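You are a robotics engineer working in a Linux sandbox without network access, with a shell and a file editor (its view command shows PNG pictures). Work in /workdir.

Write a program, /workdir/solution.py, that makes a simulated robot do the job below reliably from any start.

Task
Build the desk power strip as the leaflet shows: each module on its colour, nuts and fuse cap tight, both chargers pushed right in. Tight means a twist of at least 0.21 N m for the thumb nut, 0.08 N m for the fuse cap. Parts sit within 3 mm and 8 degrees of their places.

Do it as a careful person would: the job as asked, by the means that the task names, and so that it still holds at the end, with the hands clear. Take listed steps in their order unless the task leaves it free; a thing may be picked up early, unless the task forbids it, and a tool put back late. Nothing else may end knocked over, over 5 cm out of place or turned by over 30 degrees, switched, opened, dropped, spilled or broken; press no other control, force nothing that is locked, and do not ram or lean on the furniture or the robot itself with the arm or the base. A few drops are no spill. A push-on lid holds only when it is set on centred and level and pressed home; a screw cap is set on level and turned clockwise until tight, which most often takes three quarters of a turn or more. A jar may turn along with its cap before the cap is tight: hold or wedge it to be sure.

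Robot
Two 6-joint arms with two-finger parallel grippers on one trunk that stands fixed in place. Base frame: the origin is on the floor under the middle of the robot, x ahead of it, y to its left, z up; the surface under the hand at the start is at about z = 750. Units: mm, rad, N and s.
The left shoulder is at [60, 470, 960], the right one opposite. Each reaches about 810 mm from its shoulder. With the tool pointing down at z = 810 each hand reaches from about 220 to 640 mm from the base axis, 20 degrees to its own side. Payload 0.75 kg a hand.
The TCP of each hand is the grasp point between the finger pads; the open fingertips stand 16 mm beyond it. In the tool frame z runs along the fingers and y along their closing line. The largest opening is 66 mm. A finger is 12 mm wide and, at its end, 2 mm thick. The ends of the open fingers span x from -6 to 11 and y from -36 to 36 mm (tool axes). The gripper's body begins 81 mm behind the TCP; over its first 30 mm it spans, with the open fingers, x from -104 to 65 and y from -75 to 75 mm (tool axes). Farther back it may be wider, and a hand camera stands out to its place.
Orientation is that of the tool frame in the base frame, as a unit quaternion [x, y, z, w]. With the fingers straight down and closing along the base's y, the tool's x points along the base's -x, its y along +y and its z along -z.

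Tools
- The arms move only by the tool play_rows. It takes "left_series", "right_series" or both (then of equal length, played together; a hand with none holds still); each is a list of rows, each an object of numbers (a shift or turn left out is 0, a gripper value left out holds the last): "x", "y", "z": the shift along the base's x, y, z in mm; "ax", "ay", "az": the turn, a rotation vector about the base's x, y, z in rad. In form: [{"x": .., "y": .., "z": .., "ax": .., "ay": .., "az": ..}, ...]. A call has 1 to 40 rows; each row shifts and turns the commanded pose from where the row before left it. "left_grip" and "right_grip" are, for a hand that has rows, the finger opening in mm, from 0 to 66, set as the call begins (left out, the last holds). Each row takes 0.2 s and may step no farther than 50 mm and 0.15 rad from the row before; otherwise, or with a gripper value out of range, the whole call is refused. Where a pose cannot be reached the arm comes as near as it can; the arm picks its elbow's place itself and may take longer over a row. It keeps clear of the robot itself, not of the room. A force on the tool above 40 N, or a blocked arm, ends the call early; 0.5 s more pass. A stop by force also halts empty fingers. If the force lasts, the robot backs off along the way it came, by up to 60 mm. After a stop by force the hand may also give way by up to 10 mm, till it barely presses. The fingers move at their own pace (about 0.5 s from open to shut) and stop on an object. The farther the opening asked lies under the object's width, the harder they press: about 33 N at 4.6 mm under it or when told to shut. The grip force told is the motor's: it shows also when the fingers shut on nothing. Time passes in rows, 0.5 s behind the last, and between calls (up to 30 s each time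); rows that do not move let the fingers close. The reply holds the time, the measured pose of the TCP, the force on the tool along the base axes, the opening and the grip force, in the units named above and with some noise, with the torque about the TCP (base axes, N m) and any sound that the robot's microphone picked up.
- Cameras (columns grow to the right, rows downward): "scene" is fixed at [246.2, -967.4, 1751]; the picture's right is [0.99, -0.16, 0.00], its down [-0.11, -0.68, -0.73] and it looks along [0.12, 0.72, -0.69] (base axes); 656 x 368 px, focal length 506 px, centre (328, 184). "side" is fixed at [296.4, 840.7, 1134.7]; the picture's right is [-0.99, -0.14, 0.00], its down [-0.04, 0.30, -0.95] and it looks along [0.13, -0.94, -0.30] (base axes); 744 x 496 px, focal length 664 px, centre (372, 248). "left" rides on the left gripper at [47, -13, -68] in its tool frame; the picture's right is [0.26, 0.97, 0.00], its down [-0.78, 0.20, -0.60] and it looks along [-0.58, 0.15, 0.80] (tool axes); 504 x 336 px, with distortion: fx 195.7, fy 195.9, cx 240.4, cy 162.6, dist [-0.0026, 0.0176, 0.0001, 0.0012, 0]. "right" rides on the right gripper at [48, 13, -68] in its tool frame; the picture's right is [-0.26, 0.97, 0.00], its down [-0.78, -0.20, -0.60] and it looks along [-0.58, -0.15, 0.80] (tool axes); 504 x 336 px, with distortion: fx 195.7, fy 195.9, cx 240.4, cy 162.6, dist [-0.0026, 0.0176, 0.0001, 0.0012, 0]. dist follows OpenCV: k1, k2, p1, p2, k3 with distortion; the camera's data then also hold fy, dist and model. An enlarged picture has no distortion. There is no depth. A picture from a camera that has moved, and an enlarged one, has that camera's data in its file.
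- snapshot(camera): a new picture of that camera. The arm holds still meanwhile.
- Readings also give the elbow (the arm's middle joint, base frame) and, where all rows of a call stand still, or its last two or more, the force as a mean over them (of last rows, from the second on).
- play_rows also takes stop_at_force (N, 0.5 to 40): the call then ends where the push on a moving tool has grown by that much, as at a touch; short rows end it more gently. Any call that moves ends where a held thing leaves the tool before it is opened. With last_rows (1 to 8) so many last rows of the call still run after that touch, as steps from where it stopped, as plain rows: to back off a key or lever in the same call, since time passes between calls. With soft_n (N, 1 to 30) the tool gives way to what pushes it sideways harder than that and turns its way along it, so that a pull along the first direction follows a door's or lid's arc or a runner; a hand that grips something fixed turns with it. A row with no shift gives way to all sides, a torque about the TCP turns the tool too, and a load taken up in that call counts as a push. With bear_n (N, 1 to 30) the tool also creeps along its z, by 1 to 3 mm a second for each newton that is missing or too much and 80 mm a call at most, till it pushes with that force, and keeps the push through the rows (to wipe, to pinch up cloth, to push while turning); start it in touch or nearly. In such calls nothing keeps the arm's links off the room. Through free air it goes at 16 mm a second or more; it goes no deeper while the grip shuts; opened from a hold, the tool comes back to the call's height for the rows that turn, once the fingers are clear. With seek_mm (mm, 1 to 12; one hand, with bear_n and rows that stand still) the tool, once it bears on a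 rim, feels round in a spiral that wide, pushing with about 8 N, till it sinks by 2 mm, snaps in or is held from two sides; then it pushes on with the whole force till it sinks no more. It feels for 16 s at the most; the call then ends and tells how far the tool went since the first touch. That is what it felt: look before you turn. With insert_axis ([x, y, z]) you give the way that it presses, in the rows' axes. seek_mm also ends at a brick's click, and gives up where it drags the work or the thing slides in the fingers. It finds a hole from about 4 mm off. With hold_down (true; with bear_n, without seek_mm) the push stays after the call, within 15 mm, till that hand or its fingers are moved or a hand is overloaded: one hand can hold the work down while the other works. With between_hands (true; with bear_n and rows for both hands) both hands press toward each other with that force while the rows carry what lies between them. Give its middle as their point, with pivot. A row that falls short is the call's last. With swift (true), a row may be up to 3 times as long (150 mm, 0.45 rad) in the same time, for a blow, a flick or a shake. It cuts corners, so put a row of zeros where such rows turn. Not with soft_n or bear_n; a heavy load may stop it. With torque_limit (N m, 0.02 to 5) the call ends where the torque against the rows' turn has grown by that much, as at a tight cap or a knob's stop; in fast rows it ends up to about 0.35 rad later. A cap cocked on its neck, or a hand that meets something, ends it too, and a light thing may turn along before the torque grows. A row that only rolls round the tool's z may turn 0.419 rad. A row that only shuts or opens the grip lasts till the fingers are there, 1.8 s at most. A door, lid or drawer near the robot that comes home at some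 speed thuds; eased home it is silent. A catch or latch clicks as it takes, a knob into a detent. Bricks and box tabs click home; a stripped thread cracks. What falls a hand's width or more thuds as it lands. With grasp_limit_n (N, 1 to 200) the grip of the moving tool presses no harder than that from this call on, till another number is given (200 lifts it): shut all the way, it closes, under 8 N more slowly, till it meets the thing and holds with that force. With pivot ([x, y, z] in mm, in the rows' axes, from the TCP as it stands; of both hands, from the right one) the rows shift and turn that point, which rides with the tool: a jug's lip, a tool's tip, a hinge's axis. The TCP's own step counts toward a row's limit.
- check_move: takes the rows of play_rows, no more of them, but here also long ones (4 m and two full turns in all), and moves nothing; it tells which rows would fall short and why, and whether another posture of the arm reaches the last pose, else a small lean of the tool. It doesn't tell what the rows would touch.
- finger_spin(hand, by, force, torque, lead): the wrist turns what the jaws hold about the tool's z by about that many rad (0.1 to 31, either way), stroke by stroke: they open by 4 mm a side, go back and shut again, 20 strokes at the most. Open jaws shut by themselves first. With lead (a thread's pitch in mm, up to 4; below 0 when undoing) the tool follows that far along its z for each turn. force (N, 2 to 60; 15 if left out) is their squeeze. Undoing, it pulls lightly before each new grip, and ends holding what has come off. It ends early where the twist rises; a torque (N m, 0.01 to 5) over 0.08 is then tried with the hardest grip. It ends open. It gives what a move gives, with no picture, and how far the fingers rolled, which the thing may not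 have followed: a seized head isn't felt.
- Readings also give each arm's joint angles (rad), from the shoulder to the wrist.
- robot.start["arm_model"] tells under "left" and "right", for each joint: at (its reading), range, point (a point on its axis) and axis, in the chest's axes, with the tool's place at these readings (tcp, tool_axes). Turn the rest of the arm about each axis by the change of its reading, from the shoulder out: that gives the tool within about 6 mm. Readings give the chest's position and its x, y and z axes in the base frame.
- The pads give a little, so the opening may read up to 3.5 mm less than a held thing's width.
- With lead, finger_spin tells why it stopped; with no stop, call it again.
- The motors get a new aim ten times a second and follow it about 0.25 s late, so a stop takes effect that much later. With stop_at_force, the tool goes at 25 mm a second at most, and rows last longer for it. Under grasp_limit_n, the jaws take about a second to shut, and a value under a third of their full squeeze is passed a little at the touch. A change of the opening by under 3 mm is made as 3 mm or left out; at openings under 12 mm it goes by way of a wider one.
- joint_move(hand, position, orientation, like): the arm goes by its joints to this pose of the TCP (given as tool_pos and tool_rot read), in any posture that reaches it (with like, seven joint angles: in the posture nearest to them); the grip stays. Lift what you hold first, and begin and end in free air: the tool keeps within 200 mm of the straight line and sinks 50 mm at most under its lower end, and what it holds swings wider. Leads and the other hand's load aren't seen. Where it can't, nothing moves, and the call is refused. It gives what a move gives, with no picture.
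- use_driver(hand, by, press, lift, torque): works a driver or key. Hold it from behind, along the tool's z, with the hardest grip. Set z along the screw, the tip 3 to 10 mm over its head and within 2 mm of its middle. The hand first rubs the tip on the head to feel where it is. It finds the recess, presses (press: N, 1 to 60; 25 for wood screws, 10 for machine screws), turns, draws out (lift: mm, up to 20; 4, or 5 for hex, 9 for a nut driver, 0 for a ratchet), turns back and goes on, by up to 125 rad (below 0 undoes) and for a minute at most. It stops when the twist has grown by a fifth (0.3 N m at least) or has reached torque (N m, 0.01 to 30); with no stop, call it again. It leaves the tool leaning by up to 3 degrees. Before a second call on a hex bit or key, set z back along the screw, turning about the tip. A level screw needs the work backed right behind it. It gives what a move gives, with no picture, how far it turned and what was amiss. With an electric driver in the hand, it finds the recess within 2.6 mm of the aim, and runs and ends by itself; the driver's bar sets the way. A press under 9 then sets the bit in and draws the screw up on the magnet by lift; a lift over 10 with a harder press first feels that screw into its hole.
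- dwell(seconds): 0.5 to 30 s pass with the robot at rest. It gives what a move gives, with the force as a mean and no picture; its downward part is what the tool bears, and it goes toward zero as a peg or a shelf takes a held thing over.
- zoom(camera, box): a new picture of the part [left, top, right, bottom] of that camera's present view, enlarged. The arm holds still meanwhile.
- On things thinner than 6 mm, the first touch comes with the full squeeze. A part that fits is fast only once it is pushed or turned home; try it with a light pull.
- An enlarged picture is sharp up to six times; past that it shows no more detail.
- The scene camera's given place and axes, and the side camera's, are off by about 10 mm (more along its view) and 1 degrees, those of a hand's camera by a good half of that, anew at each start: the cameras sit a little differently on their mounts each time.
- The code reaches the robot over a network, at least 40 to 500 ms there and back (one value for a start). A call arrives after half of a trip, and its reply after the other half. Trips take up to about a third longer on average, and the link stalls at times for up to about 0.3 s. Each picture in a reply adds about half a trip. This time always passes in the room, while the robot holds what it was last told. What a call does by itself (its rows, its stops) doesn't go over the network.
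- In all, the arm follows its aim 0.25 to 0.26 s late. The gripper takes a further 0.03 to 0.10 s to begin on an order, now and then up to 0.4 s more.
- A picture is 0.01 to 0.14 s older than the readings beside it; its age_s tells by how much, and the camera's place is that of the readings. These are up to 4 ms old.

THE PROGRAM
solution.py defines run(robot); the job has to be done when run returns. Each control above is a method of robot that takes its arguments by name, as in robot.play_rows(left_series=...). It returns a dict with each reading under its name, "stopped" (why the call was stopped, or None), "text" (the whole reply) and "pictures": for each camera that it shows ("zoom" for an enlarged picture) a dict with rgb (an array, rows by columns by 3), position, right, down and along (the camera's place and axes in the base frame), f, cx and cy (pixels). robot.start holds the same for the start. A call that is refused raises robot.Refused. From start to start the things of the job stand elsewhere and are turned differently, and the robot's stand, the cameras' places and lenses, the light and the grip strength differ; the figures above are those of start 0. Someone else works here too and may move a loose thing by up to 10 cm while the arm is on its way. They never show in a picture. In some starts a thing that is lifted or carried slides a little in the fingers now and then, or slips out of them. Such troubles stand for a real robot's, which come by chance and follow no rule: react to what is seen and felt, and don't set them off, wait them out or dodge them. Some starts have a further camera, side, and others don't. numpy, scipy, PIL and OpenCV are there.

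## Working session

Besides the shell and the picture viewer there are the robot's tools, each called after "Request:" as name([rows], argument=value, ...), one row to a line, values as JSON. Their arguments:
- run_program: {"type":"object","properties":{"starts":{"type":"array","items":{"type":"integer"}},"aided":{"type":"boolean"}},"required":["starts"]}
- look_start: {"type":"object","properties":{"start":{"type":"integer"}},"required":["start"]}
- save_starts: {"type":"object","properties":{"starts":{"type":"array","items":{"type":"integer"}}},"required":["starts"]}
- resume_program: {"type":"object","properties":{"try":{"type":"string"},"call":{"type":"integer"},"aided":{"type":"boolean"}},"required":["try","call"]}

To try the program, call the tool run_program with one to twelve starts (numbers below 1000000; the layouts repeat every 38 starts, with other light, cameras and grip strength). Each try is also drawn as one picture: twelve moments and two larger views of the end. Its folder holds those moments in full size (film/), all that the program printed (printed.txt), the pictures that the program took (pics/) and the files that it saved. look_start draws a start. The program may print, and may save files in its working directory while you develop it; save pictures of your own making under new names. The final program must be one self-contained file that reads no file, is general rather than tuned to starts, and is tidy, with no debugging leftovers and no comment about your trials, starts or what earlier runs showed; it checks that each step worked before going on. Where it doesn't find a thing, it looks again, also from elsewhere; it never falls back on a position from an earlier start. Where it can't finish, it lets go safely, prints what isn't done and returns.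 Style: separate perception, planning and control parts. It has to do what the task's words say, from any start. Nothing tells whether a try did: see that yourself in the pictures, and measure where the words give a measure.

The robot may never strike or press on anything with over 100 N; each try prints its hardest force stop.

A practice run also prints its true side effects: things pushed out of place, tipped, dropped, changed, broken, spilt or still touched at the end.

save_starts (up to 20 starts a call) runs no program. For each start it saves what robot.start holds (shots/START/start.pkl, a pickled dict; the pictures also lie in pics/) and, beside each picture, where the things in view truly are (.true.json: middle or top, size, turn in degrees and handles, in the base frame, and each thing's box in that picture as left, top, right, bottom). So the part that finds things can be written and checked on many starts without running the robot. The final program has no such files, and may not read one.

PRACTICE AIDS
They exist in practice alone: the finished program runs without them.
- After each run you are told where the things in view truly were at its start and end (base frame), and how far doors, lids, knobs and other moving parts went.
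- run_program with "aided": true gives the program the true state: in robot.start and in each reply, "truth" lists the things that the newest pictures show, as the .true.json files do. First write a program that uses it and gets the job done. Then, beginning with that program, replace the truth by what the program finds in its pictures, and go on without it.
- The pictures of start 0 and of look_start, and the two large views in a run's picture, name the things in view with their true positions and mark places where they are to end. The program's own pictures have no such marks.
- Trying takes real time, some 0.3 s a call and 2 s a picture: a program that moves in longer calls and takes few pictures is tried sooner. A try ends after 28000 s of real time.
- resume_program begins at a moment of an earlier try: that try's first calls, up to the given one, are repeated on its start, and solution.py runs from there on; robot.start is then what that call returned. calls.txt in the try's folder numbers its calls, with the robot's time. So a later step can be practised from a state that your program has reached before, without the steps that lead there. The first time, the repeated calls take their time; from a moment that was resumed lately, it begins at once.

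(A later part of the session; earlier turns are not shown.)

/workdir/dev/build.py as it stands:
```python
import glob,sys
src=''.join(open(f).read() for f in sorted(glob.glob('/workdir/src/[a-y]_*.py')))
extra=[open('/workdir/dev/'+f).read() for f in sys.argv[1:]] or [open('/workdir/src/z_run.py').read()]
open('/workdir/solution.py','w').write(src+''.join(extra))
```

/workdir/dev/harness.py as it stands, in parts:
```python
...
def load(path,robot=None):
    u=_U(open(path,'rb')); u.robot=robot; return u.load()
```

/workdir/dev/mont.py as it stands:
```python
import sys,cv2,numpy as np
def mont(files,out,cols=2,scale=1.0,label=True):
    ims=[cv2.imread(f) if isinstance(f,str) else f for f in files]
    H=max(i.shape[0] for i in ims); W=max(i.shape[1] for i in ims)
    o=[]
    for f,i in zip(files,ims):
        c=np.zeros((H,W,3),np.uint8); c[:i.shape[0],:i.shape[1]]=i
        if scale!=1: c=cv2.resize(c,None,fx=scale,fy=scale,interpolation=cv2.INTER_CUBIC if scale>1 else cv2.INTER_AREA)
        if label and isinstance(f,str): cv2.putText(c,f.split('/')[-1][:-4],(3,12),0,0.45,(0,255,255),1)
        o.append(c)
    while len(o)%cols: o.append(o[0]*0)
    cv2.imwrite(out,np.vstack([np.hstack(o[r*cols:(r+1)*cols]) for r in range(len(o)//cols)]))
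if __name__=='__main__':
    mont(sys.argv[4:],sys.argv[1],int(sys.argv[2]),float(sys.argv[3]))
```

```bash
cd /workdir/runs/027_start12; cut -c1-210 dev.txt; ls *.png
```

```text
== lean 15.0
above n 478 p [ 500.67 -226.34  857.8 ] F [-10.5  -8.    1.4] T [ 0.11  0.05 -0.02] open 49.9 gf 0.2 stop None | 
fit charger moved [-0.66 -0.82  0.51 -0.6  -0.16 -0.8 ] sup 0.86 178
at n 481 p [ 501.93 -225.92  811.47] F [1.8 1.  4. ] T [-0.1   0.3  -0.14] open 49.9 gf 0.0 stop None | 
  err [-0.42 -0.11  0.24 -0.05  0.35  0.14]
shut n 482 p [ 501.53 -225.72  810.96] F [-1.1 -1.8  5.4] T [ 0.03 -0.01 -0.06] open 34.8 gf 32.8 stop None | 
lifted n 483 p [ 501.43 -225.28  859.45] F [ 2.4  1.5 -7.4] T [ 0.13 -0.33  0.07] open 34.8 gf 32.9 stop None | 
inhand charger [ 0.06 -0.51 -0.93  0.05  0.02  0.14] sup 0.81 147 sd [0.12 0.13 0.23 0.17 0.23 0.27]
inhand charger [-0.14 -0.37  0.12  0.29  0.03  0.08] sup 0.87 145 sd [0.12 0.13 0.21 0.16 0.25 0.27]
rehouse [-5.82 -0.26  1.52] -1.4183075293387344 0.7476992497905115 119 0.10364109999999993
   part [-0.55 -0.26 30.83 -0.11  0.08 -0.04]
rehouse [ 0.04 -0.2  -0.56] 0.05168120582809756 0.7221987623551954 137 0.10915139600000001
   part [ 1.08  0.69 23.72  0.22 -0.52 -0.07]
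rehouse [ 0.2   0.16 -0.02] -0.03634825430823126 0.7271151355583584 140 0.13107948000000014
   part [-1.36 -0.54 16.21 -0.22  0.23 -0.02]
q [0.84 0.9  0.83 0.18 1.22 2.39]
down n 495 p [438.4    4.67 855.21] F [-5.8 -7.3  2.1] T [-0.26  0.07  0.05] open 34.8 gf 33.0 stop None | 
   part [-1.57 -0.85 11.69 -0.37  0.37  0.15]
down n 496 p [438.81   5.26 855.11] F [-3.  -4.2  1.2] T [-0.22  0.02  0.03] open 34.8 gf 33.2 stop None | 
   part [-1.   -0.13 11.61 -0.23  0.17  0.37]
down n 497 p [439.94   6.43 855.74] F [0.2 0.7 2.2] T [-0.33  0.12  0.05] open 34.8 gf 32.9 stop None | 
   part [ 0.37  1.4  12.27  0.17 -0.08  0.24]
seek n 498 p [439.35   4.97 841.17] F [-11.8 -12.9  -1.9] T [ 0.25 -0.21 -0.06] open 34.8 gf 32.8 stop stopped in row 4 (right hand): it sank and bears again, or is held from two sides; the commanded pose is no
   part [ 0.26  1.17 -2.14  1.5  -0.51 -0.42]
push 5 n 500 p [438.92   4.87 840.92] F [-3.8 -3.3  4.2] T [ 0.38  0.05 -0.04] open 34.8 gf 33.7 stop None | 
   part [ 0.11  0.75 -2.42  1.16 -0.86 -0.06]
push 10 n 502 p [438.64   4.87 841.13] F [-6.7 -4.2 11.3] T [ 0.72  0.16 -0.16] open 34.8 gf 32.9 stop None | 
   part [ 0.22 -0.02 -2.31  0.32 -1.32  0.13]
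push 15 n 504 p [438.55   4.34 840.9 ] F [ 7.8 11.8 20.1] T [ 0.27  0.83 -0.08] open 34.8 gf 32.7 stop None | 
   part [ 0.97 -1.48 -2.63 -0.71 -2.24  0.25]
push 20 n 506 p [438.45   4.12 840.65] F [-1.   2.3 21. ] T [ 0.71  0.49 -0.2 ] open 34.8 gf 33.0 stop None | 
   part [ 1.71 -2.79 -2.95 -1.9  -3.18  0.54]
push 25 n 508 p [437.81   3.39 840.42] F [-6.  -4.7 22.4] T [ 0.81  0.29 -0.29] open 35.1 gf 32.7 stop None | 
   part [ 2.23 -5.16 -3.22 -3.68 -4.44  0.54]
push 30 n 510 p [437.3    2.95 840.04] F [ 0.1  1.7 28.2] T [ 0.83  0.32 -0.22] open 35.1 gf 33.1 stop None | 
   part [ 2.7  -6.83 -3.58 -5.04 -5.49  0.56]
relaxed n 511 p [437.3    3.26 839.74] F [ 8.1 10.3 10.3] T [-0.45  0.5   0.01] open 35.1 gf 33.0 stop None | 
   part [ 2.59 -6.61 -3.89 -5.11 -5.36  0.26]
open n 513 p [437.     1.81 834.42] F [-7.9 -9.   2.6] T [ 0.27 -0.12 -0.04] open 48.1 gf 0.1 stop None | 
== lean 35.0
above n 517 p [ 499.8  -310.68  858.83] F [2.  0.1 4.4] T [-0.01  0.23  0.18] open 51.2 gf 0.0 stop None | 
fit charger moved [-0.23  2.48  2.17  1.25 -0.6  -0.9 ] sup 0.74 171
at n 520 p [ 499.22 -309.25  815.56] F [2.1 0.3 4. ] T [0.01 0.21 0.28] open 51.2 gf 0.1 stop None | 
  err [-0.04  0.11 -1.07 -0.06  0.02  0.19]
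shut n 521 p [ 499.35 -309.07  815.16] F [-1.1 -0.5  4.3] T [-0.2  -0.17 -0.05] open 34.8 gf 33.0 stop None | 
lifted n 522 p [ 498.82 -309.23  862.71] F [ 0.3  0.3 -7.4] T [-0.02 -0.26 -0.24] open 34.8 gf 33.0 stop None | 
inhand charger [-0.21 -0.21 -1.6  -0.48  0.54  0.18] sup 0.74 169 sd [0.13 0.17 0.13 0.31 0.14 0.45]
inhand charger [ 1.2  -0.24 -1.23 -0.05  2.19 -0.58] sup 0.79 177 sd [0.13 0.17 0.13 0.33 0.14 0.45]
rehouse [ 0.92 -0.5  -0.29] -0.23647120542211666 0.6136224464074319 88 0.09787382500000019
   part [-0.71 -1.07 30.66 -0.25 -0.02 -0.19]
rehouse [-0.14 -0.3  -0.34] -0.8278912743005962 0.5898486068987393 56 0.10507161900000006
   part [ 1.05 -0.4  22.9  -0.08 -0.04  0.24]
rehouse [ 0.06 -1.01  0.66] -0.18429901565114354 0.6581261714878394 40 0.10124525200000001
   part [ 1.23 -0.69 15.09  0.02 -0.18 -0.19]
q [ 0.83  0.86  1.02  0.57  0.79 -0.99]
down n 534 p [440.57  61.39 859.53] F [-10.6 -12.2   3.2] T [ 0.05 -0.3  -0.08] open 34.8 gf 32.7 stop None | 
   part [ 0.38 -0.21 14.41  0.2  -0.33  0.18]
down n 535 p [441.06  61.59 859.13] F [-12.9 -14.6   4.4] T [-0.13 -0.21 -0.01] open 34.8 gf 33.2 stop None | 
   part [ 0.79 -0.07 14.01  0.13 -0.24  0.21]
down n 536 p [441.5   61.97 858.95] F [-4.4 -6.5  8.6] T [-0.44  0.13  0.23] open 34.8 gf 33.8 stop None | 
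   part [ 1.24  0.62 13.85  0.46 -0.24  0.12]
seek n 537 p [441.19  61.7  847.7 ] F [-4.1 -3.1  1.4] T [-0.09 -0.23 -0.04] open 34.8 gf 32.9 stop stopped in row 4 (right hand): it sank and bears again, or is held from two sides; the commanded pose is now t
   part [ 1.23  2.31  2.8   2.54 -0.56  0.1 ]
push 5 n 539 p [440.3   62.13 847.84] F [-2.4  0.   4.8] T [ 0.22  0.05 -0.11] open 34.8 gf 33.2 stop None | 
   part [ 1.08  2.06  2.89  1.81 -1.4   0.75]
push 10 n 541 p [438.75  62.46 848.22] F [ 8.4 12.1 12.8] T [0.06 0.52 0.14] open 34.8 gf 32.9 stop None | 
   part [ 0.91  1.21  3.23  0.51 -2.92  1.49]
push 15 n 543 p [437.13  62.79 848.11] F [ 7.9 12.2 19.2] T [ 0.34  0.66 -0.08] open 34.8 gf 32.3 stop None | 
   part [ 1.36 -0.26  3.18 -1.49 -5.15  2.5 ]
push 20 n 545 p [435.98  62.12 847.89] F [ 0.7  6.5 20.8] T [ 0.83  0.2  -0.44] open 35.1 gf 32.8 stop None | 
   part [ 2.18 -2.92  3.14 -3.72 -7.23  3.39]
push 25 n 547 p [435.    60.64 847.8 ] F [ 2.3  9.5 23.4] T [ 0.82  0.24 -0.48] open 35.6 gf 32.9 stop None | 
   part [ 3.49 -6.78  3.46 -6.42 -9.63  4.25]
push 30 n 549 p [434.01  58.45 846.18] F [ 5.5 12.7 26.8] T [ 0.86  0.21 -0.48] open 35.9 gf 33.1 stop None | 
   part [  4.6  -11.58   2.43  -9.37 -11.79   4.76]
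relaxed n 550 p [433.83  59.95 845.8 ] F [1.4 2.1 7.2] T [-0.08  0.21 -0.03] open 35.9 gf 32.9 stop None | 
   part [  3.99  -9.91   1.94  -9.1  -11.33   4.16]
open n 552 p [433.23  57.88 842.87] F [1.  0.3 3.4] T [ 0.11  0.03 -0.08] open 48.1 gf 0.0 stop None | 
film.png
o001_fit.png
o002_inhand.png
o003_inhand.png
o004_house.png
o005_house.png
o006_house.png
o007_over.png
o008_side.png
o009_in.png
o010_side.png
o011_fit.png
o012_inhand.png
o013_inhand.png
o014_house.png
o015_house.png
o016_house.png
o017_over.png
o018_side.png
o019_in.png
o020_side.png
```

```bash
cd /workdir/runs/027_start12; python3 ../../dev/mont.py /tmp/m.png 3 0.85 o004* o007* o010* o014* o017* o020*; python3 - <<'EOF'
import sys; sys.path.insert(0,'/workdir/dev')
import pickle
f=open('log.pkl','rb')
while True:
    try: e=pickle.load(f)
    except Exception: break
    if e['call'][1].get('seek_mm'): print([l for l in e['text'].split('\n') if not l.startswith(('left_','right_','chest'))], e.get('sound'))
print(e.keys())
EOF
```

```text
['time_s: 1014.6', "right joints allow a turn about the tool's z of: [0.524, -5.411]", 'the right tool went since the first touch: [-0.8, -0.8, -8.9]', 'heard: snap', 'stopped in row 4 (right hand): it sank and bears again, or is held from two sides; the commanded pose is now the measured one'] None
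['time_s: 1091.2', "right joints allow a turn about the tool's z of: [4.014, -1.92]", 'the right tool went since the first touch: [-0.7, -0.4, -11.2]', 'heard: snap', 'stopped in row 4 (right hand): it sank and bears again, or is held from two sides; the commanded pose is now the measured one'] None
dict_keys(['stopped', 'text', '5.98 times; it has an f, cx and cy of its own', 'call', 'n', 'pictures'])
```

View /tmp/m.png

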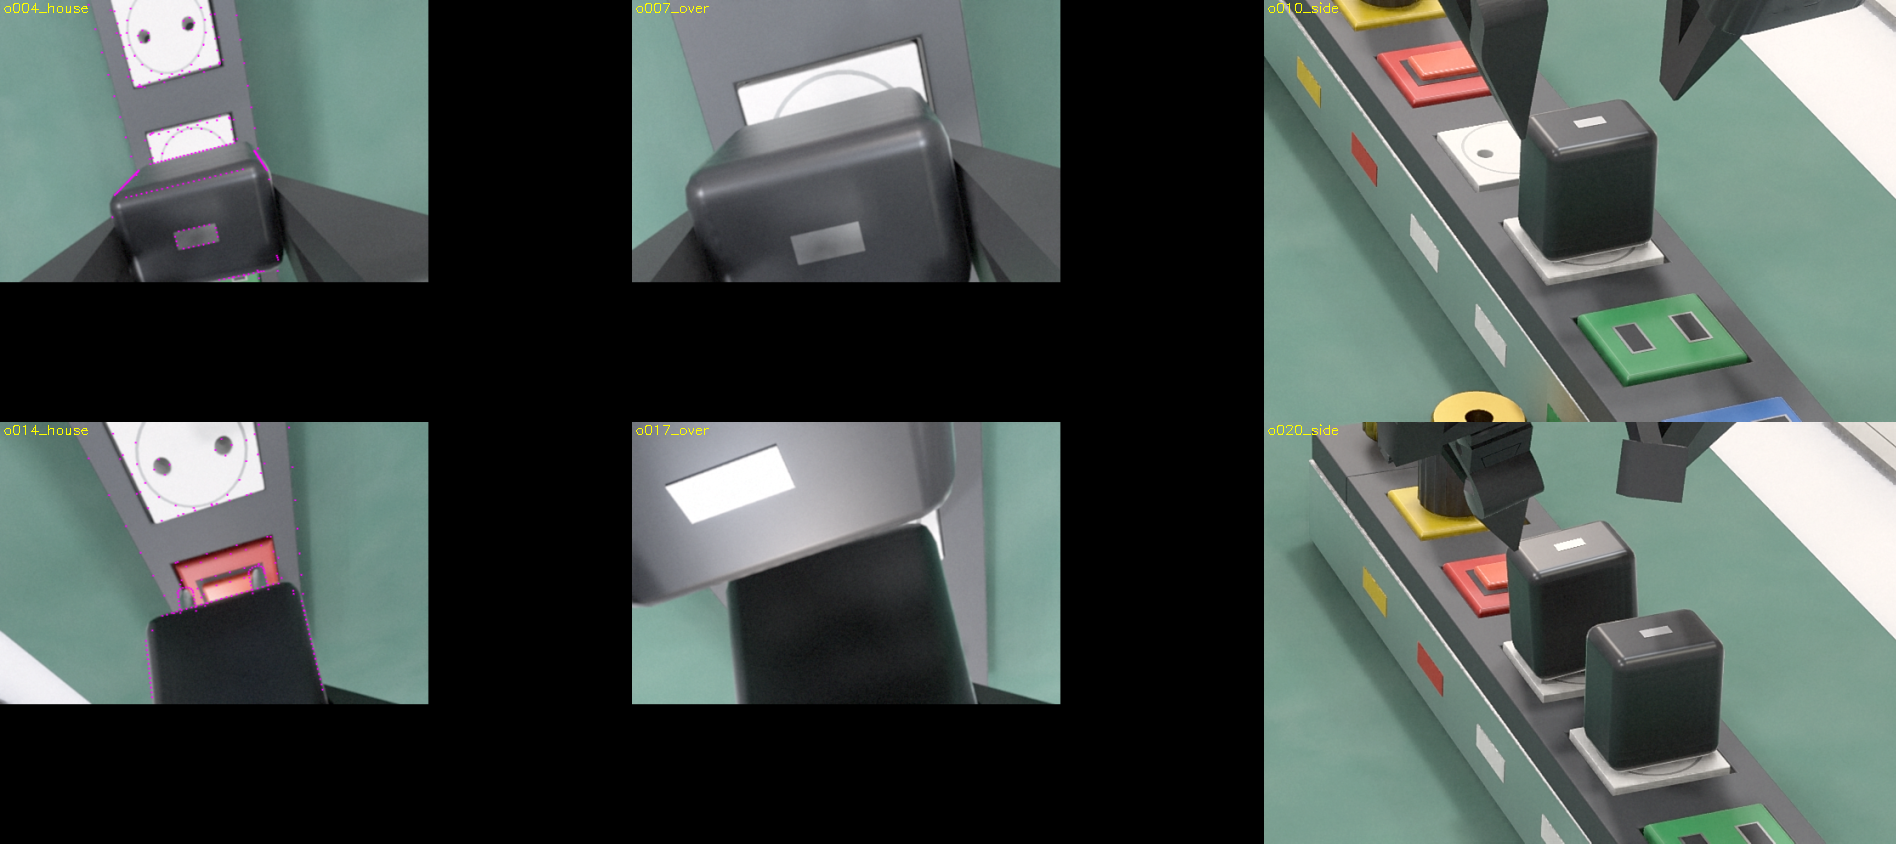

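```bash
cd /workdir
cat dev/x1.py; python3 dev/build.py harness.py x1.py; (while true; do free -m | awk 'NR==2{print $3}'; sleep 5; done > /tmp/mem.txt 2>&1 & echo $! > /tmp/mem.pid)
```

```text
def run(robot):
    spy=Spy(robot); cell=Cell(spy); t0=time.process_time()
    views=survey(cell)
    save('survey',(cell,views,spy.n)); print('calls',spy.n,'views',len(views),'cpu %.0f'%(time.process_time()-t0))
```

Request:
run_program(starts=[1,2,3,17,19,20,27,29,31,36])

```text
start 1: the program ran to its end; ended at 79 s after 43 calls; force stops 0; side effects: none; picture: runs/028_start1/film.png
truly, at the start (base frame, mm): strip housing middle [543.0, 94.0, 788.0], turned -89.0 degrees; fuse module middle [514.0, 360.0, 780.0], turned -93.0 degrees; switch module middle [410.0, 64.0, 774.0], turned 75.0 degrees; socket module middle [630.0, 463.0, 773.0], turned -62.0 degrees; socket module middle [356.0, 140.0, 773.0], turned 40.0 degrees; charging module middle [599.0, 361.0, 773.0], turned -89.0 degrees; network module middle [489.0, 459.0, 773.0], turned 70.0 degrees; cover frame middle [638.0, 92.0, 762.0], turned -89.0 degrees; fuse middle [522.0, -180.0, 772.0], turned -89.0 degrees; thumb nut middle [437.0, 320.0, 764.0], turned -110.0 degrees; phone charger middle [607.0, -179.0, 785.0], turned -89.0 degrees; thumb nut middle [341.0, -76.0, 764.0], turned 135.0 degrees; phone charger middle [610.0, -302.0, 769.0], turned -95.0 degrees; fuse cap middle [512.0, -267.0, 769.0], turned 4.0 degrees; green parts board middle [508.0, 90.0, 761.0], turned -89.0 degrees
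truly, at the end (base frame, mm): strip housing middle [543.0, 94.0, 788.0], turned -89.0 degrees; fuse module middle [514.0, 360.0, 780.0], turned -93.0 degrees; switch module middle [410.0, 64.0, 774.0], turned 75.0 degrees; socket module middle [630.0, 463.0, 773.0], turned -62.0 degrees; socket module middle [356.0, 140.0, 773.0], turned 40.0 degrees; charging module middle [599.0, 361.0, 773.0], turned -89.0 degrees; network module middle [489.0, 459.0, 773.0], turned 70.0 degrees; cover frame middle [638.0, 92.0, 762.0], turned -89.0 degrees; fuse middle [522.0, -180.0, 772.0], turned -89.0 degrees; thumb nut middle [437.0, 320.0, 764.0], turned -110.0 degrees; phone charger middle [607.0, -179.0, 785.0], turned -89.0 degrees; thumb nut middle [341.0, -76.0, 764.0], turned 135.0 degrees; phone charger middle [610.0, -302.0, 769.0], turned -95.0 degrees; fuse cap middle [512.0, -267.0, 769.0], turned 4.0 degrees; cloth middle [621.0, -636.0, 752.0], its own corners [[490.0, -440.0, 751.0], [540.0, -454.0, 751.0], [844.0, -661.0, 751.0], [831.0, -578.0, 751.0]], 54% lying open
truly, parts that move: spray trigger turns from 0 (shut) to 19 (open) degrees: -0 at the start, -0 to -0 on the way, -0 at the end
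calls 43 views 21 cpu 5

start 2: the program ran to its end; ended at 86 s after 41 calls; force stops 0; side effects: none; picture: runs/028_start2/film.png
truly, at the start (base frame, mm): strip housing middle [449.0, -75.0, 788.0], turned -89.0 degrees; fuse module middle [437.0, 188.0, 780.0], turned -14.0 degrees; switch module middle [293.0, -126.0, 774.0], turned -163.0 degrees; socket module middle [482.0, 287.0, 773.0], turned -5.0 degrees; socket module middle [326.0, 70.0, 773.0], turned -81.0 degrees; charging module middle [561.0, 200.0, 773.0], turned -180.0 degrees; network module middle [420.0, 271.0, 773.0], turned -85.0 degrees; cover frame middle [544.0, -77.0, 762.0], turned -89.0 degrees; fuse middle [427.0, -349.0, 772.0], turned -89.0 degrees; thumb nut middle [386.0, 118.0, 764.0], turned -149.0 degrees; phone charger middle [465.0, -364.0, 769.0], turned -23.0 degrees; thumb nut middle [314.0, -203.0, 764.0], turned 175.0 degrees; phone charger middle [516.0, -465.0, 769.0], turned -86.0 degrees; fuse cap middle [428.0, -503.0, 763.0], turned -93.0 degrees; green parts board middle [414.0, -79.0, 761.0], turned -89.0 degrees; leaflet middle [740.0, -66.0, 883.0], turned -80.0 degrees
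truly, at the end (base frame, mm): strip housing middle [449.0, -75.0, 788.0], turned -89.0 degrees; fuse module middle [437.0, 188.0, 780.0], turned -14.0 degrees; switch module middle [293.0, -126.0, 774.0], turned -163.0 degrees; socket module middle [482.0, 287.0, 773.0], turned -5.0 degrees; socket module middle [326.0, 70.0, 773.0], turned -81.0 degrees; charging module middle [561.0, 200.0, 773.0], turned -180.0 degrees; network module middle [420.0, 271.0, 773.0], turned -85.0 degrees; cover frame middle [544.0, -77.0, 762.0], turned -89.0 degrees; fuse middle [427.0, -349.0, 772.0], turned -89.0 degrees; thumb nut middle [386.0, 118.0, 764.0], turned -149.0 degrees; phone charger middle [465.0, -364.0, 769.0], turned -23.0 degrees; thumb nut middle [314.0, -203.0, 764.0], turned 175.0 degrees; phone charger middle [516.0, -465.0, 769.0], turned -86.0 degrees; fuse cap middle [428.0, -503.0, 763.0], turned -93.0 degrees; paper ball middle [530.0, 711.0, 766.0], turned -90.0 degrees; spray head middle [766.0, -386.0, 884.0], turned -71.0 degrees
truly, parts that move: spray trigger turns from 0 (shut) to 19 (open) degrees: -0 at the start, -0 to -0 on the way, -0 at the end
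calls 41 views 20 cpu 5

start 3: the program ran to its end; ended at 84 s after 41 calls; force stops 0; side effects: none; picture: runs/028_start3/film.png
truly, at the start (base frame, mm): strip housing middle [440.0, -57.0, 788.0], turned -90.0 degrees; fuse module middle [415.0, 210.0, 780.0], turned -94.0 degrees; switch module middle [293.0, -176.0, 774.0], turned 115.0 degrees; socket module middle [431.0, 302.0, 773.0], turned -9.0 degrees; socket module middle [278.0, 76.0, 773.0], turned 142.0 degrees; charging module middle [537.0, 252.0, 773.0], turned 140.0 degrees; network module middle [354.0, 348.0, 772.0], turned -172.0 degrees; cover frame middle [535.0, -60.0, 762.0], turned -90.0 degrees; fuse middle [415.0, -330.0, 772.0], turned -90.0 degrees; thumb nut middle [254.0, 142.0, 764.0], turned -46.0 degrees; phone charger middle [500.0, -330.0, 785.0], turned -90.0 degrees; thumb nut middle [228.0, -244.0, 762.0], turned -39.0 degrees; phone charger middle [462.0, -458.0, 769.0], turned -89.0 degrees; fuse cap middle [363.0, -394.0, 769.0], turned 54.0 degrees; green parts board middle [405.0, -60.0, 761.0], turned -90.0 degrees; leaflet middle [724.0, -36.0, 883.0], turned -96.0 degrees
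truly, at the end (base frame, mm): strip housing middle [440.0, -57.0, 788.0], turned -90.0 degrees; fuse module middle [415.0, 210.0, 780.0], turned -94.0 degrees; switch module middle [293.0, -176.0, 774.0], turned 115.0 degrees; socket module middle [431.0, 302.0, 773.0], turned -9.0 degrees; socket module middle [278.0, 76.0, 773.0], turned 142.0 degrees; charging module middle [537.0, 252.0, 773.0], turned 140.0 degrees; network module middle [354.0, 348.0, 772.0], turned -172.0 degrees; cover frame middle [535.0, -60.0, 762.0], turned -90.0 degrees; fuse middle [415.0, -330.0, 772.0], turned -90.0 degrees; thumb nut middle [254.0, 142.0, 764.0], turned -46.0 degrees; phone charger middle [500.0, -330.0, 785.0], turned -90.0 degrees; thumb nut middle [228.0, -244.0, 762.0], turned -39.0 degrees; phone charger middle [462.0, -458.0, 769.0], turned -89.0 degrees; fuse cap middle [363.0, -394.0, 769.0], turned 54.0 degrees; paper ball middle [530.0, 761.0, 766.0], turned -90.0 degrees; cloth middle [521.0, -786.0, 752.0], its own corners [[390.0, -590.0, 751.0], [440.0, -604.0, 751.0], [744.0, -811.0, 751.0], [731.0, -728.0, 751.0]], 54% lying open
truly, parts that move: spray trigger turns from 0 (shut) to 19 (open) degrees: -0 at the start, -0 to -0 on the way, -0 at the end
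calls 41 views 20 cpu 5

start 17: the program ran to its end; ended at 80 s after 41 calls; force stops 0; side effects: none; picture: runs/028_start17/film.png
truly, at the start (base frame, mm): strip housing middle [428.0, -42.0, 788.0], turned -89.0 degrees; fuse module middle [399.0, 224.0, 780.0], turned -93.0 degrees; switch module middle [268.0, -165.0, 774.0], turned 35.0 degrees; socket module middle [530.0, 336.0, 773.0], turned 132.0 degrees; socket module middle [254.0, 87.0, 773.0], turned -176.0 degrees; charging module middle [484.0, 225.0, 773.0], turned -89.0 degrees; network module middle [342.0, 314.0, 773.0], turned 133.0 degrees; cover frame middle [523.0, -45.0, 762.0], turned -89.0 degrees; fuse middle [406.0, -316.0, 772.0], turned -89.0 degrees; thumb nut middle [264.0, 182.0, 764.0], turned -25.0 degrees; phone charger middle [491.0, -313.0, 786.0], turned -89.0 degrees; thumb nut middle [325.0, -232.0, 764.0], turned -89.0 degrees; phone charger middle [497.0, -353.0, 777.0], turned 92.0 degrees; fuse cap middle [410.0, -440.0, 769.0], turned -41.0 degrees; green parts board middle [393.0, -46.0, 761.0], turned -89.0 degrees; leaflet middle [717.0, 9.0, 883.0], turned -88.0 degrees
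truly, at the end (base frame, mm): strip housing middle [428.0, -42.0, 788.0], turned -89.0 degrees; fuse module middle [399.0, 224.0, 780.0], turned -93.0 degrees; switch module middle [268.0, -165.0, 774.0], turned 35.0 degrees; socket module middle [530.0, 336.0, 773.0], turned 132.0 degrees; socket module middle [254.0, 87.0, 773.0], turned -176.0 degrees; charging module middle [484.0, 225.0, 773.0], turned -89.0 degrees; network module middle [342.0, 314.0, 773.0], turned 133.0 degrees; cover frame middle [523.0, -45.0, 762.0], turned -89.0 degrees; fuse middle [406.0, -316.0, 772.0], turned -89.0 degrees; thumb nut middle [264.0, 182.0, 764.0], turned -25.0 degrees; phone charger middle [491.0, -313.0, 786.0], turned -89.0 degrees; thumb nut middle [325.0, -232.0, 764.0], turned -89.0 degrees; phone charger middle [497.0, -353.0, 777.0], turned 92.0 degrees; fuse cap middle [410.0, -440.0, 769.0], turned -41.0 degrees; paper ball middle [530.0, 761.0, 766.0], turned -90.0 degrees; cloth middle [521.0, -786.0, 752.0], its own corners [[390.0, -590.0, 751.0], [440.0, -604.0, 751.0], [744.0, -811.0, 751.0], [731.0, -728.0, 751.0]], 54% lying open
truly, parts that move: spray trigger turns from 0 (shut) to 19 (open) degrees: -0 at the start, -0 to -0 on the way, -0 at the end
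calls 41 views 20 cpu 5

start 19: the program ran to its end; ended at 92 s after 41 calls; force stops 0; side effects: none; picture: runs/028_start19/film.png
truly, at the start (base frame, mm): strip housing middle [488.0, 8.0, 788.0], turned -90.0 degrees; fuse module middle [406.0, 270.0, 780.0], turned -39.0 degrees; switch module middle [324.0, -110.0, 774.0], turned 44.0 degrees; socket module middle [620.0, 345.0, 773.0], turned 103.0 degrees; socket module middle [337.0, 62.0, 773.0], turned -103.0 degrees; charging module middle [566.0, 276.0, 773.0], turned -165.0 degrees; network module middle [431.0, 360.0, 773.0], turned -78.0 degrees; cover frame middle [583.0, 4.0, 762.0], turned -90.0 degrees; thumb nut middle [306.0, 216.0, 764.0], turned 8.0 degrees; phone charger middle [547.0, -265.0, 785.0], turned -89.0 degrees; thumb nut middle [308.0, -178.0, 764.0], turned -10.0 degrees; phone charger middle [558.0, -303.0, 780.0], turned -89.0 degrees; fuse cap middle [424.0, -446.0, 763.0], turned 121.0 degrees; green parts board middle [453.0, 4.0, 761.0], turned -90.0 degrees
truly, at the end (base frame, mm): strip housing middle [488.0, 8.0, 788.0], turned -90.0 degrees; fuse module middle [406.0, 270.0, 780.0], turned -39.0 degrees; switch module middle [324.0, -110.0, 774.0], turned 44.0 degrees; socket module middle [620.0, 345.0, 773.0], turned 103.0 degrees; socket module middle [337.0, 62.0, 773.0], turned -103.0 degrees; charging module middle [566.0, 276.0, 773.0], turned -165.0 degrees; network module middle [431.0, 360.0, 773.0], turned -78.0 degrees; cover frame middle [583.0, 4.0, 762.0], turned -90.0 degrees; fuse middle [462.0, -266.0, 772.0], turned -90.0 degrees; thumb nut middle [306.0, 216.0, 764.0], turned 8.0 degrees; phone charger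 middle [547.0, -265.0, 785.0], turned -89.0 degrees; thumb nut middle [308.0, -178.0, 764.0], turned -10.0 degrees; phone charger middle [558.0, -303.0, 780.0], turned -89.0 degrees; fuse cap middle [424.0, -446.0, 763.0], turned 121.0 degrees; cloth middle [571.0, -736.0, 752.0], its own corners [[440.0, -540.0, 751.0], [490.0, -554.0, 751.0], [794.0, -761.0, 751.0], [781.0, -678.0, 751.0]], 54% lying open
truly, parts that move: spray trigger turns from 0 (shut) to 19 (open) degrees: -0 at the start, -0 to -0 on the way, -0 at the end
calls 41 views 20 cpu 5

start 20: the program ran to its end; ended at 79 s after 41 calls; force stops 0; side effects: none; picture: runs/028_start20/film.png
truly, at the start (base frame, mm): strip housing middle [495.0, 41.0, 788.0], turned -90.0 degrees; fuse module middle [448.0, 296.0, 780.0], turned -3.0 degrees; switch module middle [287.0, -53.0, 774.0], turned 154.0 degrees; socket module middle [592.0, 422.0, 773.0], turned -20.0 degrees; socket module middle [419.0, 118.0, 773.0], turned 82.0 degrees; charging module middle [553.0, 308.0, 773.0], turned -90.0 degrees; network module middle [502.0, 443.0, 772.0], turned 101.0 degrees; cover frame middle [590.0, 38.0, 762.0], turned -90.0 degrees; fuse middle [472.0, -233.0, 772.0], turned -90.0 degrees; thumb nut middle [304.0, 219.0, 764.0], turned 52.0 degrees; phone charger middle [506.0, -207.0, 769.0], turned 33.0 degrees; thumb nut middle [349.0, -118.0, 764.0], turned 118.0 degrees; phone charger middle [529.0, -271.0, 769.0], turned 10.0 degrees; fuse cap middle [430.0, -436.0, 763.0], turned -111.0 degrees; green parts board middle [460.0, 37.0, 761.0], turned -90.0 degrees
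truly, at the end (base frame, mm): strip housing middle [495.0, 41.0, 788.0], turned -90.0 degrees; fuse module middle [448.0, 296.0, 780.0], turned -3.0 degrees; switch module middle [287.0, -53.0, 774.0], turned 154.0 degrees; socket module middle [592.0, 422.0, 773.0], turned -20.0 degrees; socket module middle [419.0, 118.0, 773.0], turned 82.0 degrees; charging module middle [553.0, 308.0, 773.0], turned -90.0 degrees; network module middle [502.0, 443.0, 772.0], turned 101.0 degrees; cover frame middle [590.0, 38.0, 762.0], turned -90.0 degrees; fuse middle [472.0, -233.0, 772.0], turned -90.0 degrees; thumb nut middle [304.0, 219.0, 764.0], turned 52.0 degrees; phone charger middle [506.0, -207.0, 769.0], turned 33.0 degrees; thumb nut middle [349.0, -118.0, 764.0], turned 118.0 degrees; phone charger middle [529.0, -271.0, 769.0], turned 10.0 degrees; fuse cap middle [430.0, -436.0, 763.0], turned -111.0 degrees; cloth middle [571.0, -686.0, 752.0], its own corners [[440.0, -490.0, 751.0], [490.0, -504.0, 751.0], [794.0, -711.0, 751.0], [781.0, -628.0, 751.0]], 54% lying open
truly, parts that move: spray trigger turns from 0 (shut) to 19 (open) degrees: -0 at the start, -0 to -0 on the way, -0 at the end
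calls 41 views 20 cpu 5

start 27: the program ran to its end; ended at 86 s after 43 calls; force stops 0; side effects: none; picture: runs/028_start27/film.png
truly, at the start (base frame, mm): strip housing middle [533.0, -104.0, 788.0], turned -91.0 degrees; fuse module middle [458.0, 172.0, 780.0], turned 163.0 degrees; switch module middle [365.0, -169.0, 774.0], turned 5.0 degrees; socket module middle [663.0, 228.0, 773.0], turned -76.0 degrees; socket module middle [402.0, -65.0, 773.0], turned -123.0 degrees; charging module middle [598.0, 161.0, 773.0], turned -91.0 degrees; network module middle [514.0, 243.0, 773.0], turned -87.0 degrees; cover frame middle [628.0, -110.0, 762.0], turned -91.0 degrees; fuse middle [503.0, -377.0, 772.0], turned -91.0 degrees; thumb nut middle [362.0, 47.0, 764.0], turned -31.0 degrees; phone charger middle [588.0, -379.0, 785.0], turned -91.0 degrees; thumb nut middle [357.0, -253.0, 764.0], turned -180.0 degrees; phone charger middle [544.0, -512.0, 768.0], turned -91.0 degrees; fuse cap middle [458.0, -483.0, 769.0], turned 54.0 degrees; green parts board middle [498.0, -107.0, 761.0], turned -91.0 degrees; leaflet middle [817.0, -92.0, 883.0], turned -89.0 degrees
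truly, at the end (base frame, mm): strip housing middle [533.0, -104.0, 788.0], turned -91.0 degrees; fuse module middle [458.0, 172.0, 780.0], turned 163.0 degrees; switch module middle [365.0, -169.0, 774.0], turned 5.0 degrees; socket module middle [663.0, 228.0, 773.0], turned -76.0 degrees; socket module middle [402.0, -65.0, 773.0], turned -123.0 degrees; charging module middle [598.0, 161.0, 773.0], turned -91.0 degrees; network module middle [514.0, 243.0, 773.0], turned -87.0 degrees; cover frame middle [628.0, -110.0, 762.0], turned -91.0 degrees; fuse middle [503.0, -377.0, 772.0], turned -91.0 degrees; thumb nut middle [362.0, 47.0, 764.0], turned -31.0 degrees; phone charger middle [588.0, -379.0, 785.0], turned -91.0 degrees; thumb nut middle [357.0, -253.0, 764.0], turned -180.0 degrees; phone charger middle [544.0, -512.0, 768.0], turned -91.0 degrees; fuse cap middle [458.0, -483.0, 769.0], turned 54.0 degrees; paper ball middle [630.0, 711.0, 766.0], turned -90.0 degrees
calls 43 views 21 cpu 6

start 29: the program ran to its end; ended at 79 s after 41 calls; force stops 0; side effects: none; picture: runs/028_start29/film.png
truly, at the start (base frame, mm): strip housing middle [386.0, -19.0, 788.0], turned -91.0 degrees; fuse module middle [377.0, 260.0, 780.0], turned -163.0 degrees; switch module middle [281.0, -68.0, 774.0], turned 80.0 degrees; socket module middle [538.0, 348.0, 772.0], turned -46.0 degrees; socket module middle [268.0, 119.0, 773.0], turned -152.0 degrees; charging module middle [505.0, 254.0, 773.0], turned 0.0 degrees; network module middle [370.0, 328.0, 773.0], turned -87.0 degrees; cover frame middle [481.0, -24.0, 762.0], turned -91.0 degrees; fuse middle [355.0, -291.0, 772.0], turned -91.0 degrees; thumb nut middle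 [327.0, 179.0, 764.0], turned -26.0 degrees; phone charger middle [440.0, -293.0, 785.0], turned -91.0 degrees; thumb nut middle [231.0, -199.0, 764.0], turned -55.0 degrees; phone charger middle [438.0, -368.0, 785.0], turned -91.0 degrees; fuse cap middle [353.0, -366.0, 774.0], turned -91.0 degrees; green parts board middle [351.0, -21.0, 761.0], turned -91.0 degrees; leaflet middle [672.0, 56.0, 883.0], turned -88.0 degrees
truly, at the end (base frame, mm): strip housing middle [386.0, -19.0, 788.0], turned -91.0 degrees; fuse module middle [377.0, 260.0, 780.0], turned -163.0 degrees; switch module middle [281.0, -68.0, 774.0], turned 80.0 degrees; socket module middle [538.0, 348.0, 772.0], turned -46.0 degrees; socket module middle [268.0, 119.0, 773.0], turned -152.0 degrees; charging module middle [505.0, 254.0, 773.0], turned 0.0 degrees; network module middle [370.0, 328.0, 773.0], turned -87.0 degrees; cover frame middle [481.0, -24.0, 762.0], turned -91.0 degrees; fuse middle [355.0, -291.0, 772.0], turned -91.0 degrees; thumb nut middle [327.0, 179.0, 764.0], turned -26.0 degrees; phone charger middle [440.0, -293.0, 785.0], turned -91.0 degrees; thumb nut middle [231.0, -199.0, 764.0], turned -55.0 degrees; phone charger middle [438.0, -368.0, 785.0], turned -91.0 degrees; fuse cap middle [353.0, -366.0, 774.0], turned -91.0 degrees; cloth middle [471.0, -735.0, 752.0], its own corners [[341.0, -540.0, 751.0], [390.0, -554.0, 751.0], [695.0, -760.0, 751.0], [681.0, -678.0, 751.0]], 54% lying open; spray nozzle middle [733.0, -337.0, 995.0], turned to 0.0 degrees (shut 0.0, open 90.0)
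truly, parts that move: spray trigger turns from 0 (shut) to 19 (open) degrees: -0 at the start, -0 to -0 on the way, -0 at the end; spray nozzle turns from 0 (shut) to 90 (open) degrees: 0 at the start, 0 to 0 on the way, 0 at the end
calls 41 views 20 cpu 5

start 31: the program ran to its end; ended at 74 s after 41 calls; force stops 0; side effects: none; picture: runs/028_start31/film.png
truly, at the start (base frame, mm): strip housing middle [430.0, 91.0, 788.0], turned -90.0 degrees; fuse module middle [358.0, 358.0, 780.0], turned 151.0 degrees; switch module middle [280.0, 26.0, 774.0], turned -90.0 degrees; socket module middle [459.0, 386.0, 773.0], turned -65.0 degrees; socket module middle [276.0, 135.0, 773.0], turned 165.0 degrees; charging module middle [548.0, 351.0, 773.0], turned 48.0 degrees; network module middle [360.0, 437.0, 773.0], turned 163.0 degrees; cover frame middle [525.0, 87.0, 762.0], turned -90.0 degrees; fuse middle [405.0, -183.0, 772.0], turned -90.0 degrees; thumb nut middle [248.0, 335.0, 764.0], turned -117.0 degrees; phone charger middle [488.0, -219.0, 783.0], turned -26.0 degrees; thumb nut middle [237.0, -58.0, 764.0], turned -45.0 degrees; phone charger middle [454.0, -302.0, 769.0], turned -81.0 degrees; fuse cap middle [351.0, -267.0, 769.0], turned 7.0 degrees; green parts board middle [395.0, 87.0, 761.0], turned -90.0 degrees; leaflet middle [736.0, 106.0, 883.0], turned -90.0 degrees
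truly, at the end (base frame, mm): strip housing middle [430.0, 91.0, 788.0], turned -90.0 degrees; fuse module middle [358.0, 358.0, 780.0], turned 151.0 degrees; switch module middle [280.0, 26.0, 774.0], turned -90.0 degrees; socket module middle [459.0, 386.0, 773.0], turned -65.0 degrees; socket module middle [276.0, 135.0, 773.0], turned 165.0 degrees; charging module middle [548.0, 351.0, 773.0], turned 48.0 degrees; network module middle [360.0, 437.0, 773.0], turned 163.0 degrees; cover frame middle [525.0, 87.0, 762.0], turned -90.0 degrees; fuse middle [405.0, -183.0, 772.0], turned -90.0 degrees; thumb nut middle [248.0, 335.0, 764.0], turned -117.0 degrees; phone charger middle [488.0, -219.0, 783.0], turned -26.0 degrees; thumb nut middle [237.0, -58.0, 764.0], turned -45.0 degrees; phone charger middle [454.0, -302.0, 769.0], turned -81.0 degrees; fuse cap middle [351.0, -267.0, 769.0], turned 7.0 degrees; cloth middle [521.0, -636.0, 752.0], its own corners [[390.0, -440.0, 751.0], [440.0, -454.0, 751.0], [744.0, -661.0, 751.0], [731.0, -578.0, 751.0]], 54% lying open
truly, parts that move: spray trigger turns from 0 (shut) to 19 (open) degrees: -0 at the start, -0 to -0 on the way, -0 at the end
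calls 41 views 20 cpu 5

start 36: the program ran to its end; ended at 85 s after 45 calls; force stops 0; side effects: none; picture: runs/028_start36/film.png
truly, at the start (base frame, mm): strip housing middle [540.0, 54.0, 788.0], turned -90.0 degrees; fuse module middle [532.0, 359.0, 780.0], turned 155.0 degrees; switch module middle [424.0, -57.0, 774.0], turned -154.0 degrees; socket module middle [550.0, 433.0, 773.0], turned -80.0 degrees; socket module middle [402.0, 148.0, 773.0], turned 97.0 degrees; charging module middle [664.0, 340.0, 773.0], turned -64.0 degrees; network module middle [459.0, 416.0, 773.0], turned 97.0 degrees; cover frame middle [635.0, 51.0, 762.0], turned -90.0 degrees; fuse middle [516.0, -220.0, 772.0], turned -90.0 degrees; thumb nut middle [428.0, 290.0, 764.0], turned 132.0 degrees; phone charger middle [601.0, -219.0, 785.0], turned -90.0 degrees; thumb nut middle [359.0, -125.0, 764.0], turned -78.0 degrees; phone charger middle [578.0, -332.0, 769.0], turned -90.0 degrees; fuse cap middle [510.0, -409.0, 763.0], turned 131.0 degrees; cloth middle [621.0, -686.0, 752.0], its own corners [[490.0, -490.0, 751.0], [540.0, -504.0, 751.0], [844.0, -711.0, 751.0], [831.0, -628.0, 751.0]], 54% lying open; green parts board middle [505.0, 50.0, 761.0], turned -90.0 degrees
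truly, at the end (base frame, mm): strip housing middle [540.0, 54.0, 788.0], turned -90.0 degrees; fuse module middle [532.0, 359.0, 780.0], turned 155.0 degrees; switch module middle [424.0, -57.0, 774.0], turned -154.0 degrees; socket module middle [550.0, 433.0, 773.0], turned -80.0 degrees; socket module middle [402.0, 148.0, 773.0], turned 97.0 degrees; charging module middle [664.0, 340.0, 773.0], turned -64.0 degrees; network module middle [459.0, 416.0, 773.0], turned 97.0 degrees; cover frame middle [635.0, 51.0, 762.0], turned -90.0 degrees; fuse middle [516.0, -220.0, 772.0], turned -90.0 degrees; thumb nut middle [428.0, 290.0, 764.0], turned 132.0 degrees; phone charger middle [601.0, -219.0, 785.0], turned -90.0 degrees; thumb nut middle [359.0, -125.0, 764.0], turned -78.0 degrees; phone charger middle [578.0, -332.0, 769.0], turned -90.0 degrees; fuse cap middle [510.0, -409.0, 763.0], turned 131.0 degrees; cloth middle [621.0, -686.0, 752.0], its own corners [[490.0, -490.0, 751.0], [540.0, -504.0, 751.0], [844.0, -711.0, 751.0], [831.0, -628.0, 751.0]], 54% lying open
truly, parts that move: spray trigger turns from 0 (shut) to 19 (open) degrees: -0 at the start, -0 to -0 on the way, -0 at the end
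calls 45 views 22 cpu 6
```

```bash
kill $(cat /tmp/mem.pid); sort -n /tmp/mem.txt | tail -1; cd /workdir; ls runs | tail -10; tail -qn1 runs/028*/dev.txt runs/028*/printed.txt | cut -c1-150
```

```text
1162
028_start1
028_start17
028_start19
028_start2
028_start20
028_start27
028_start29
028_start3
028_start31
028_start36
calls 43 views 21 cpu 5
calls 41 views 20 cpu 5
calls 41 views 20 cpu 5
calls 41 views 20 cpu 5
calls 41 views 20 cpu 5
calls 43 views 21 cpu 6
calls 41 views 20 cpu 5
calls 41 views 20 cpu 5
calls 41 views 20 cpu 5
calls 45 views 22 cpu 6
```

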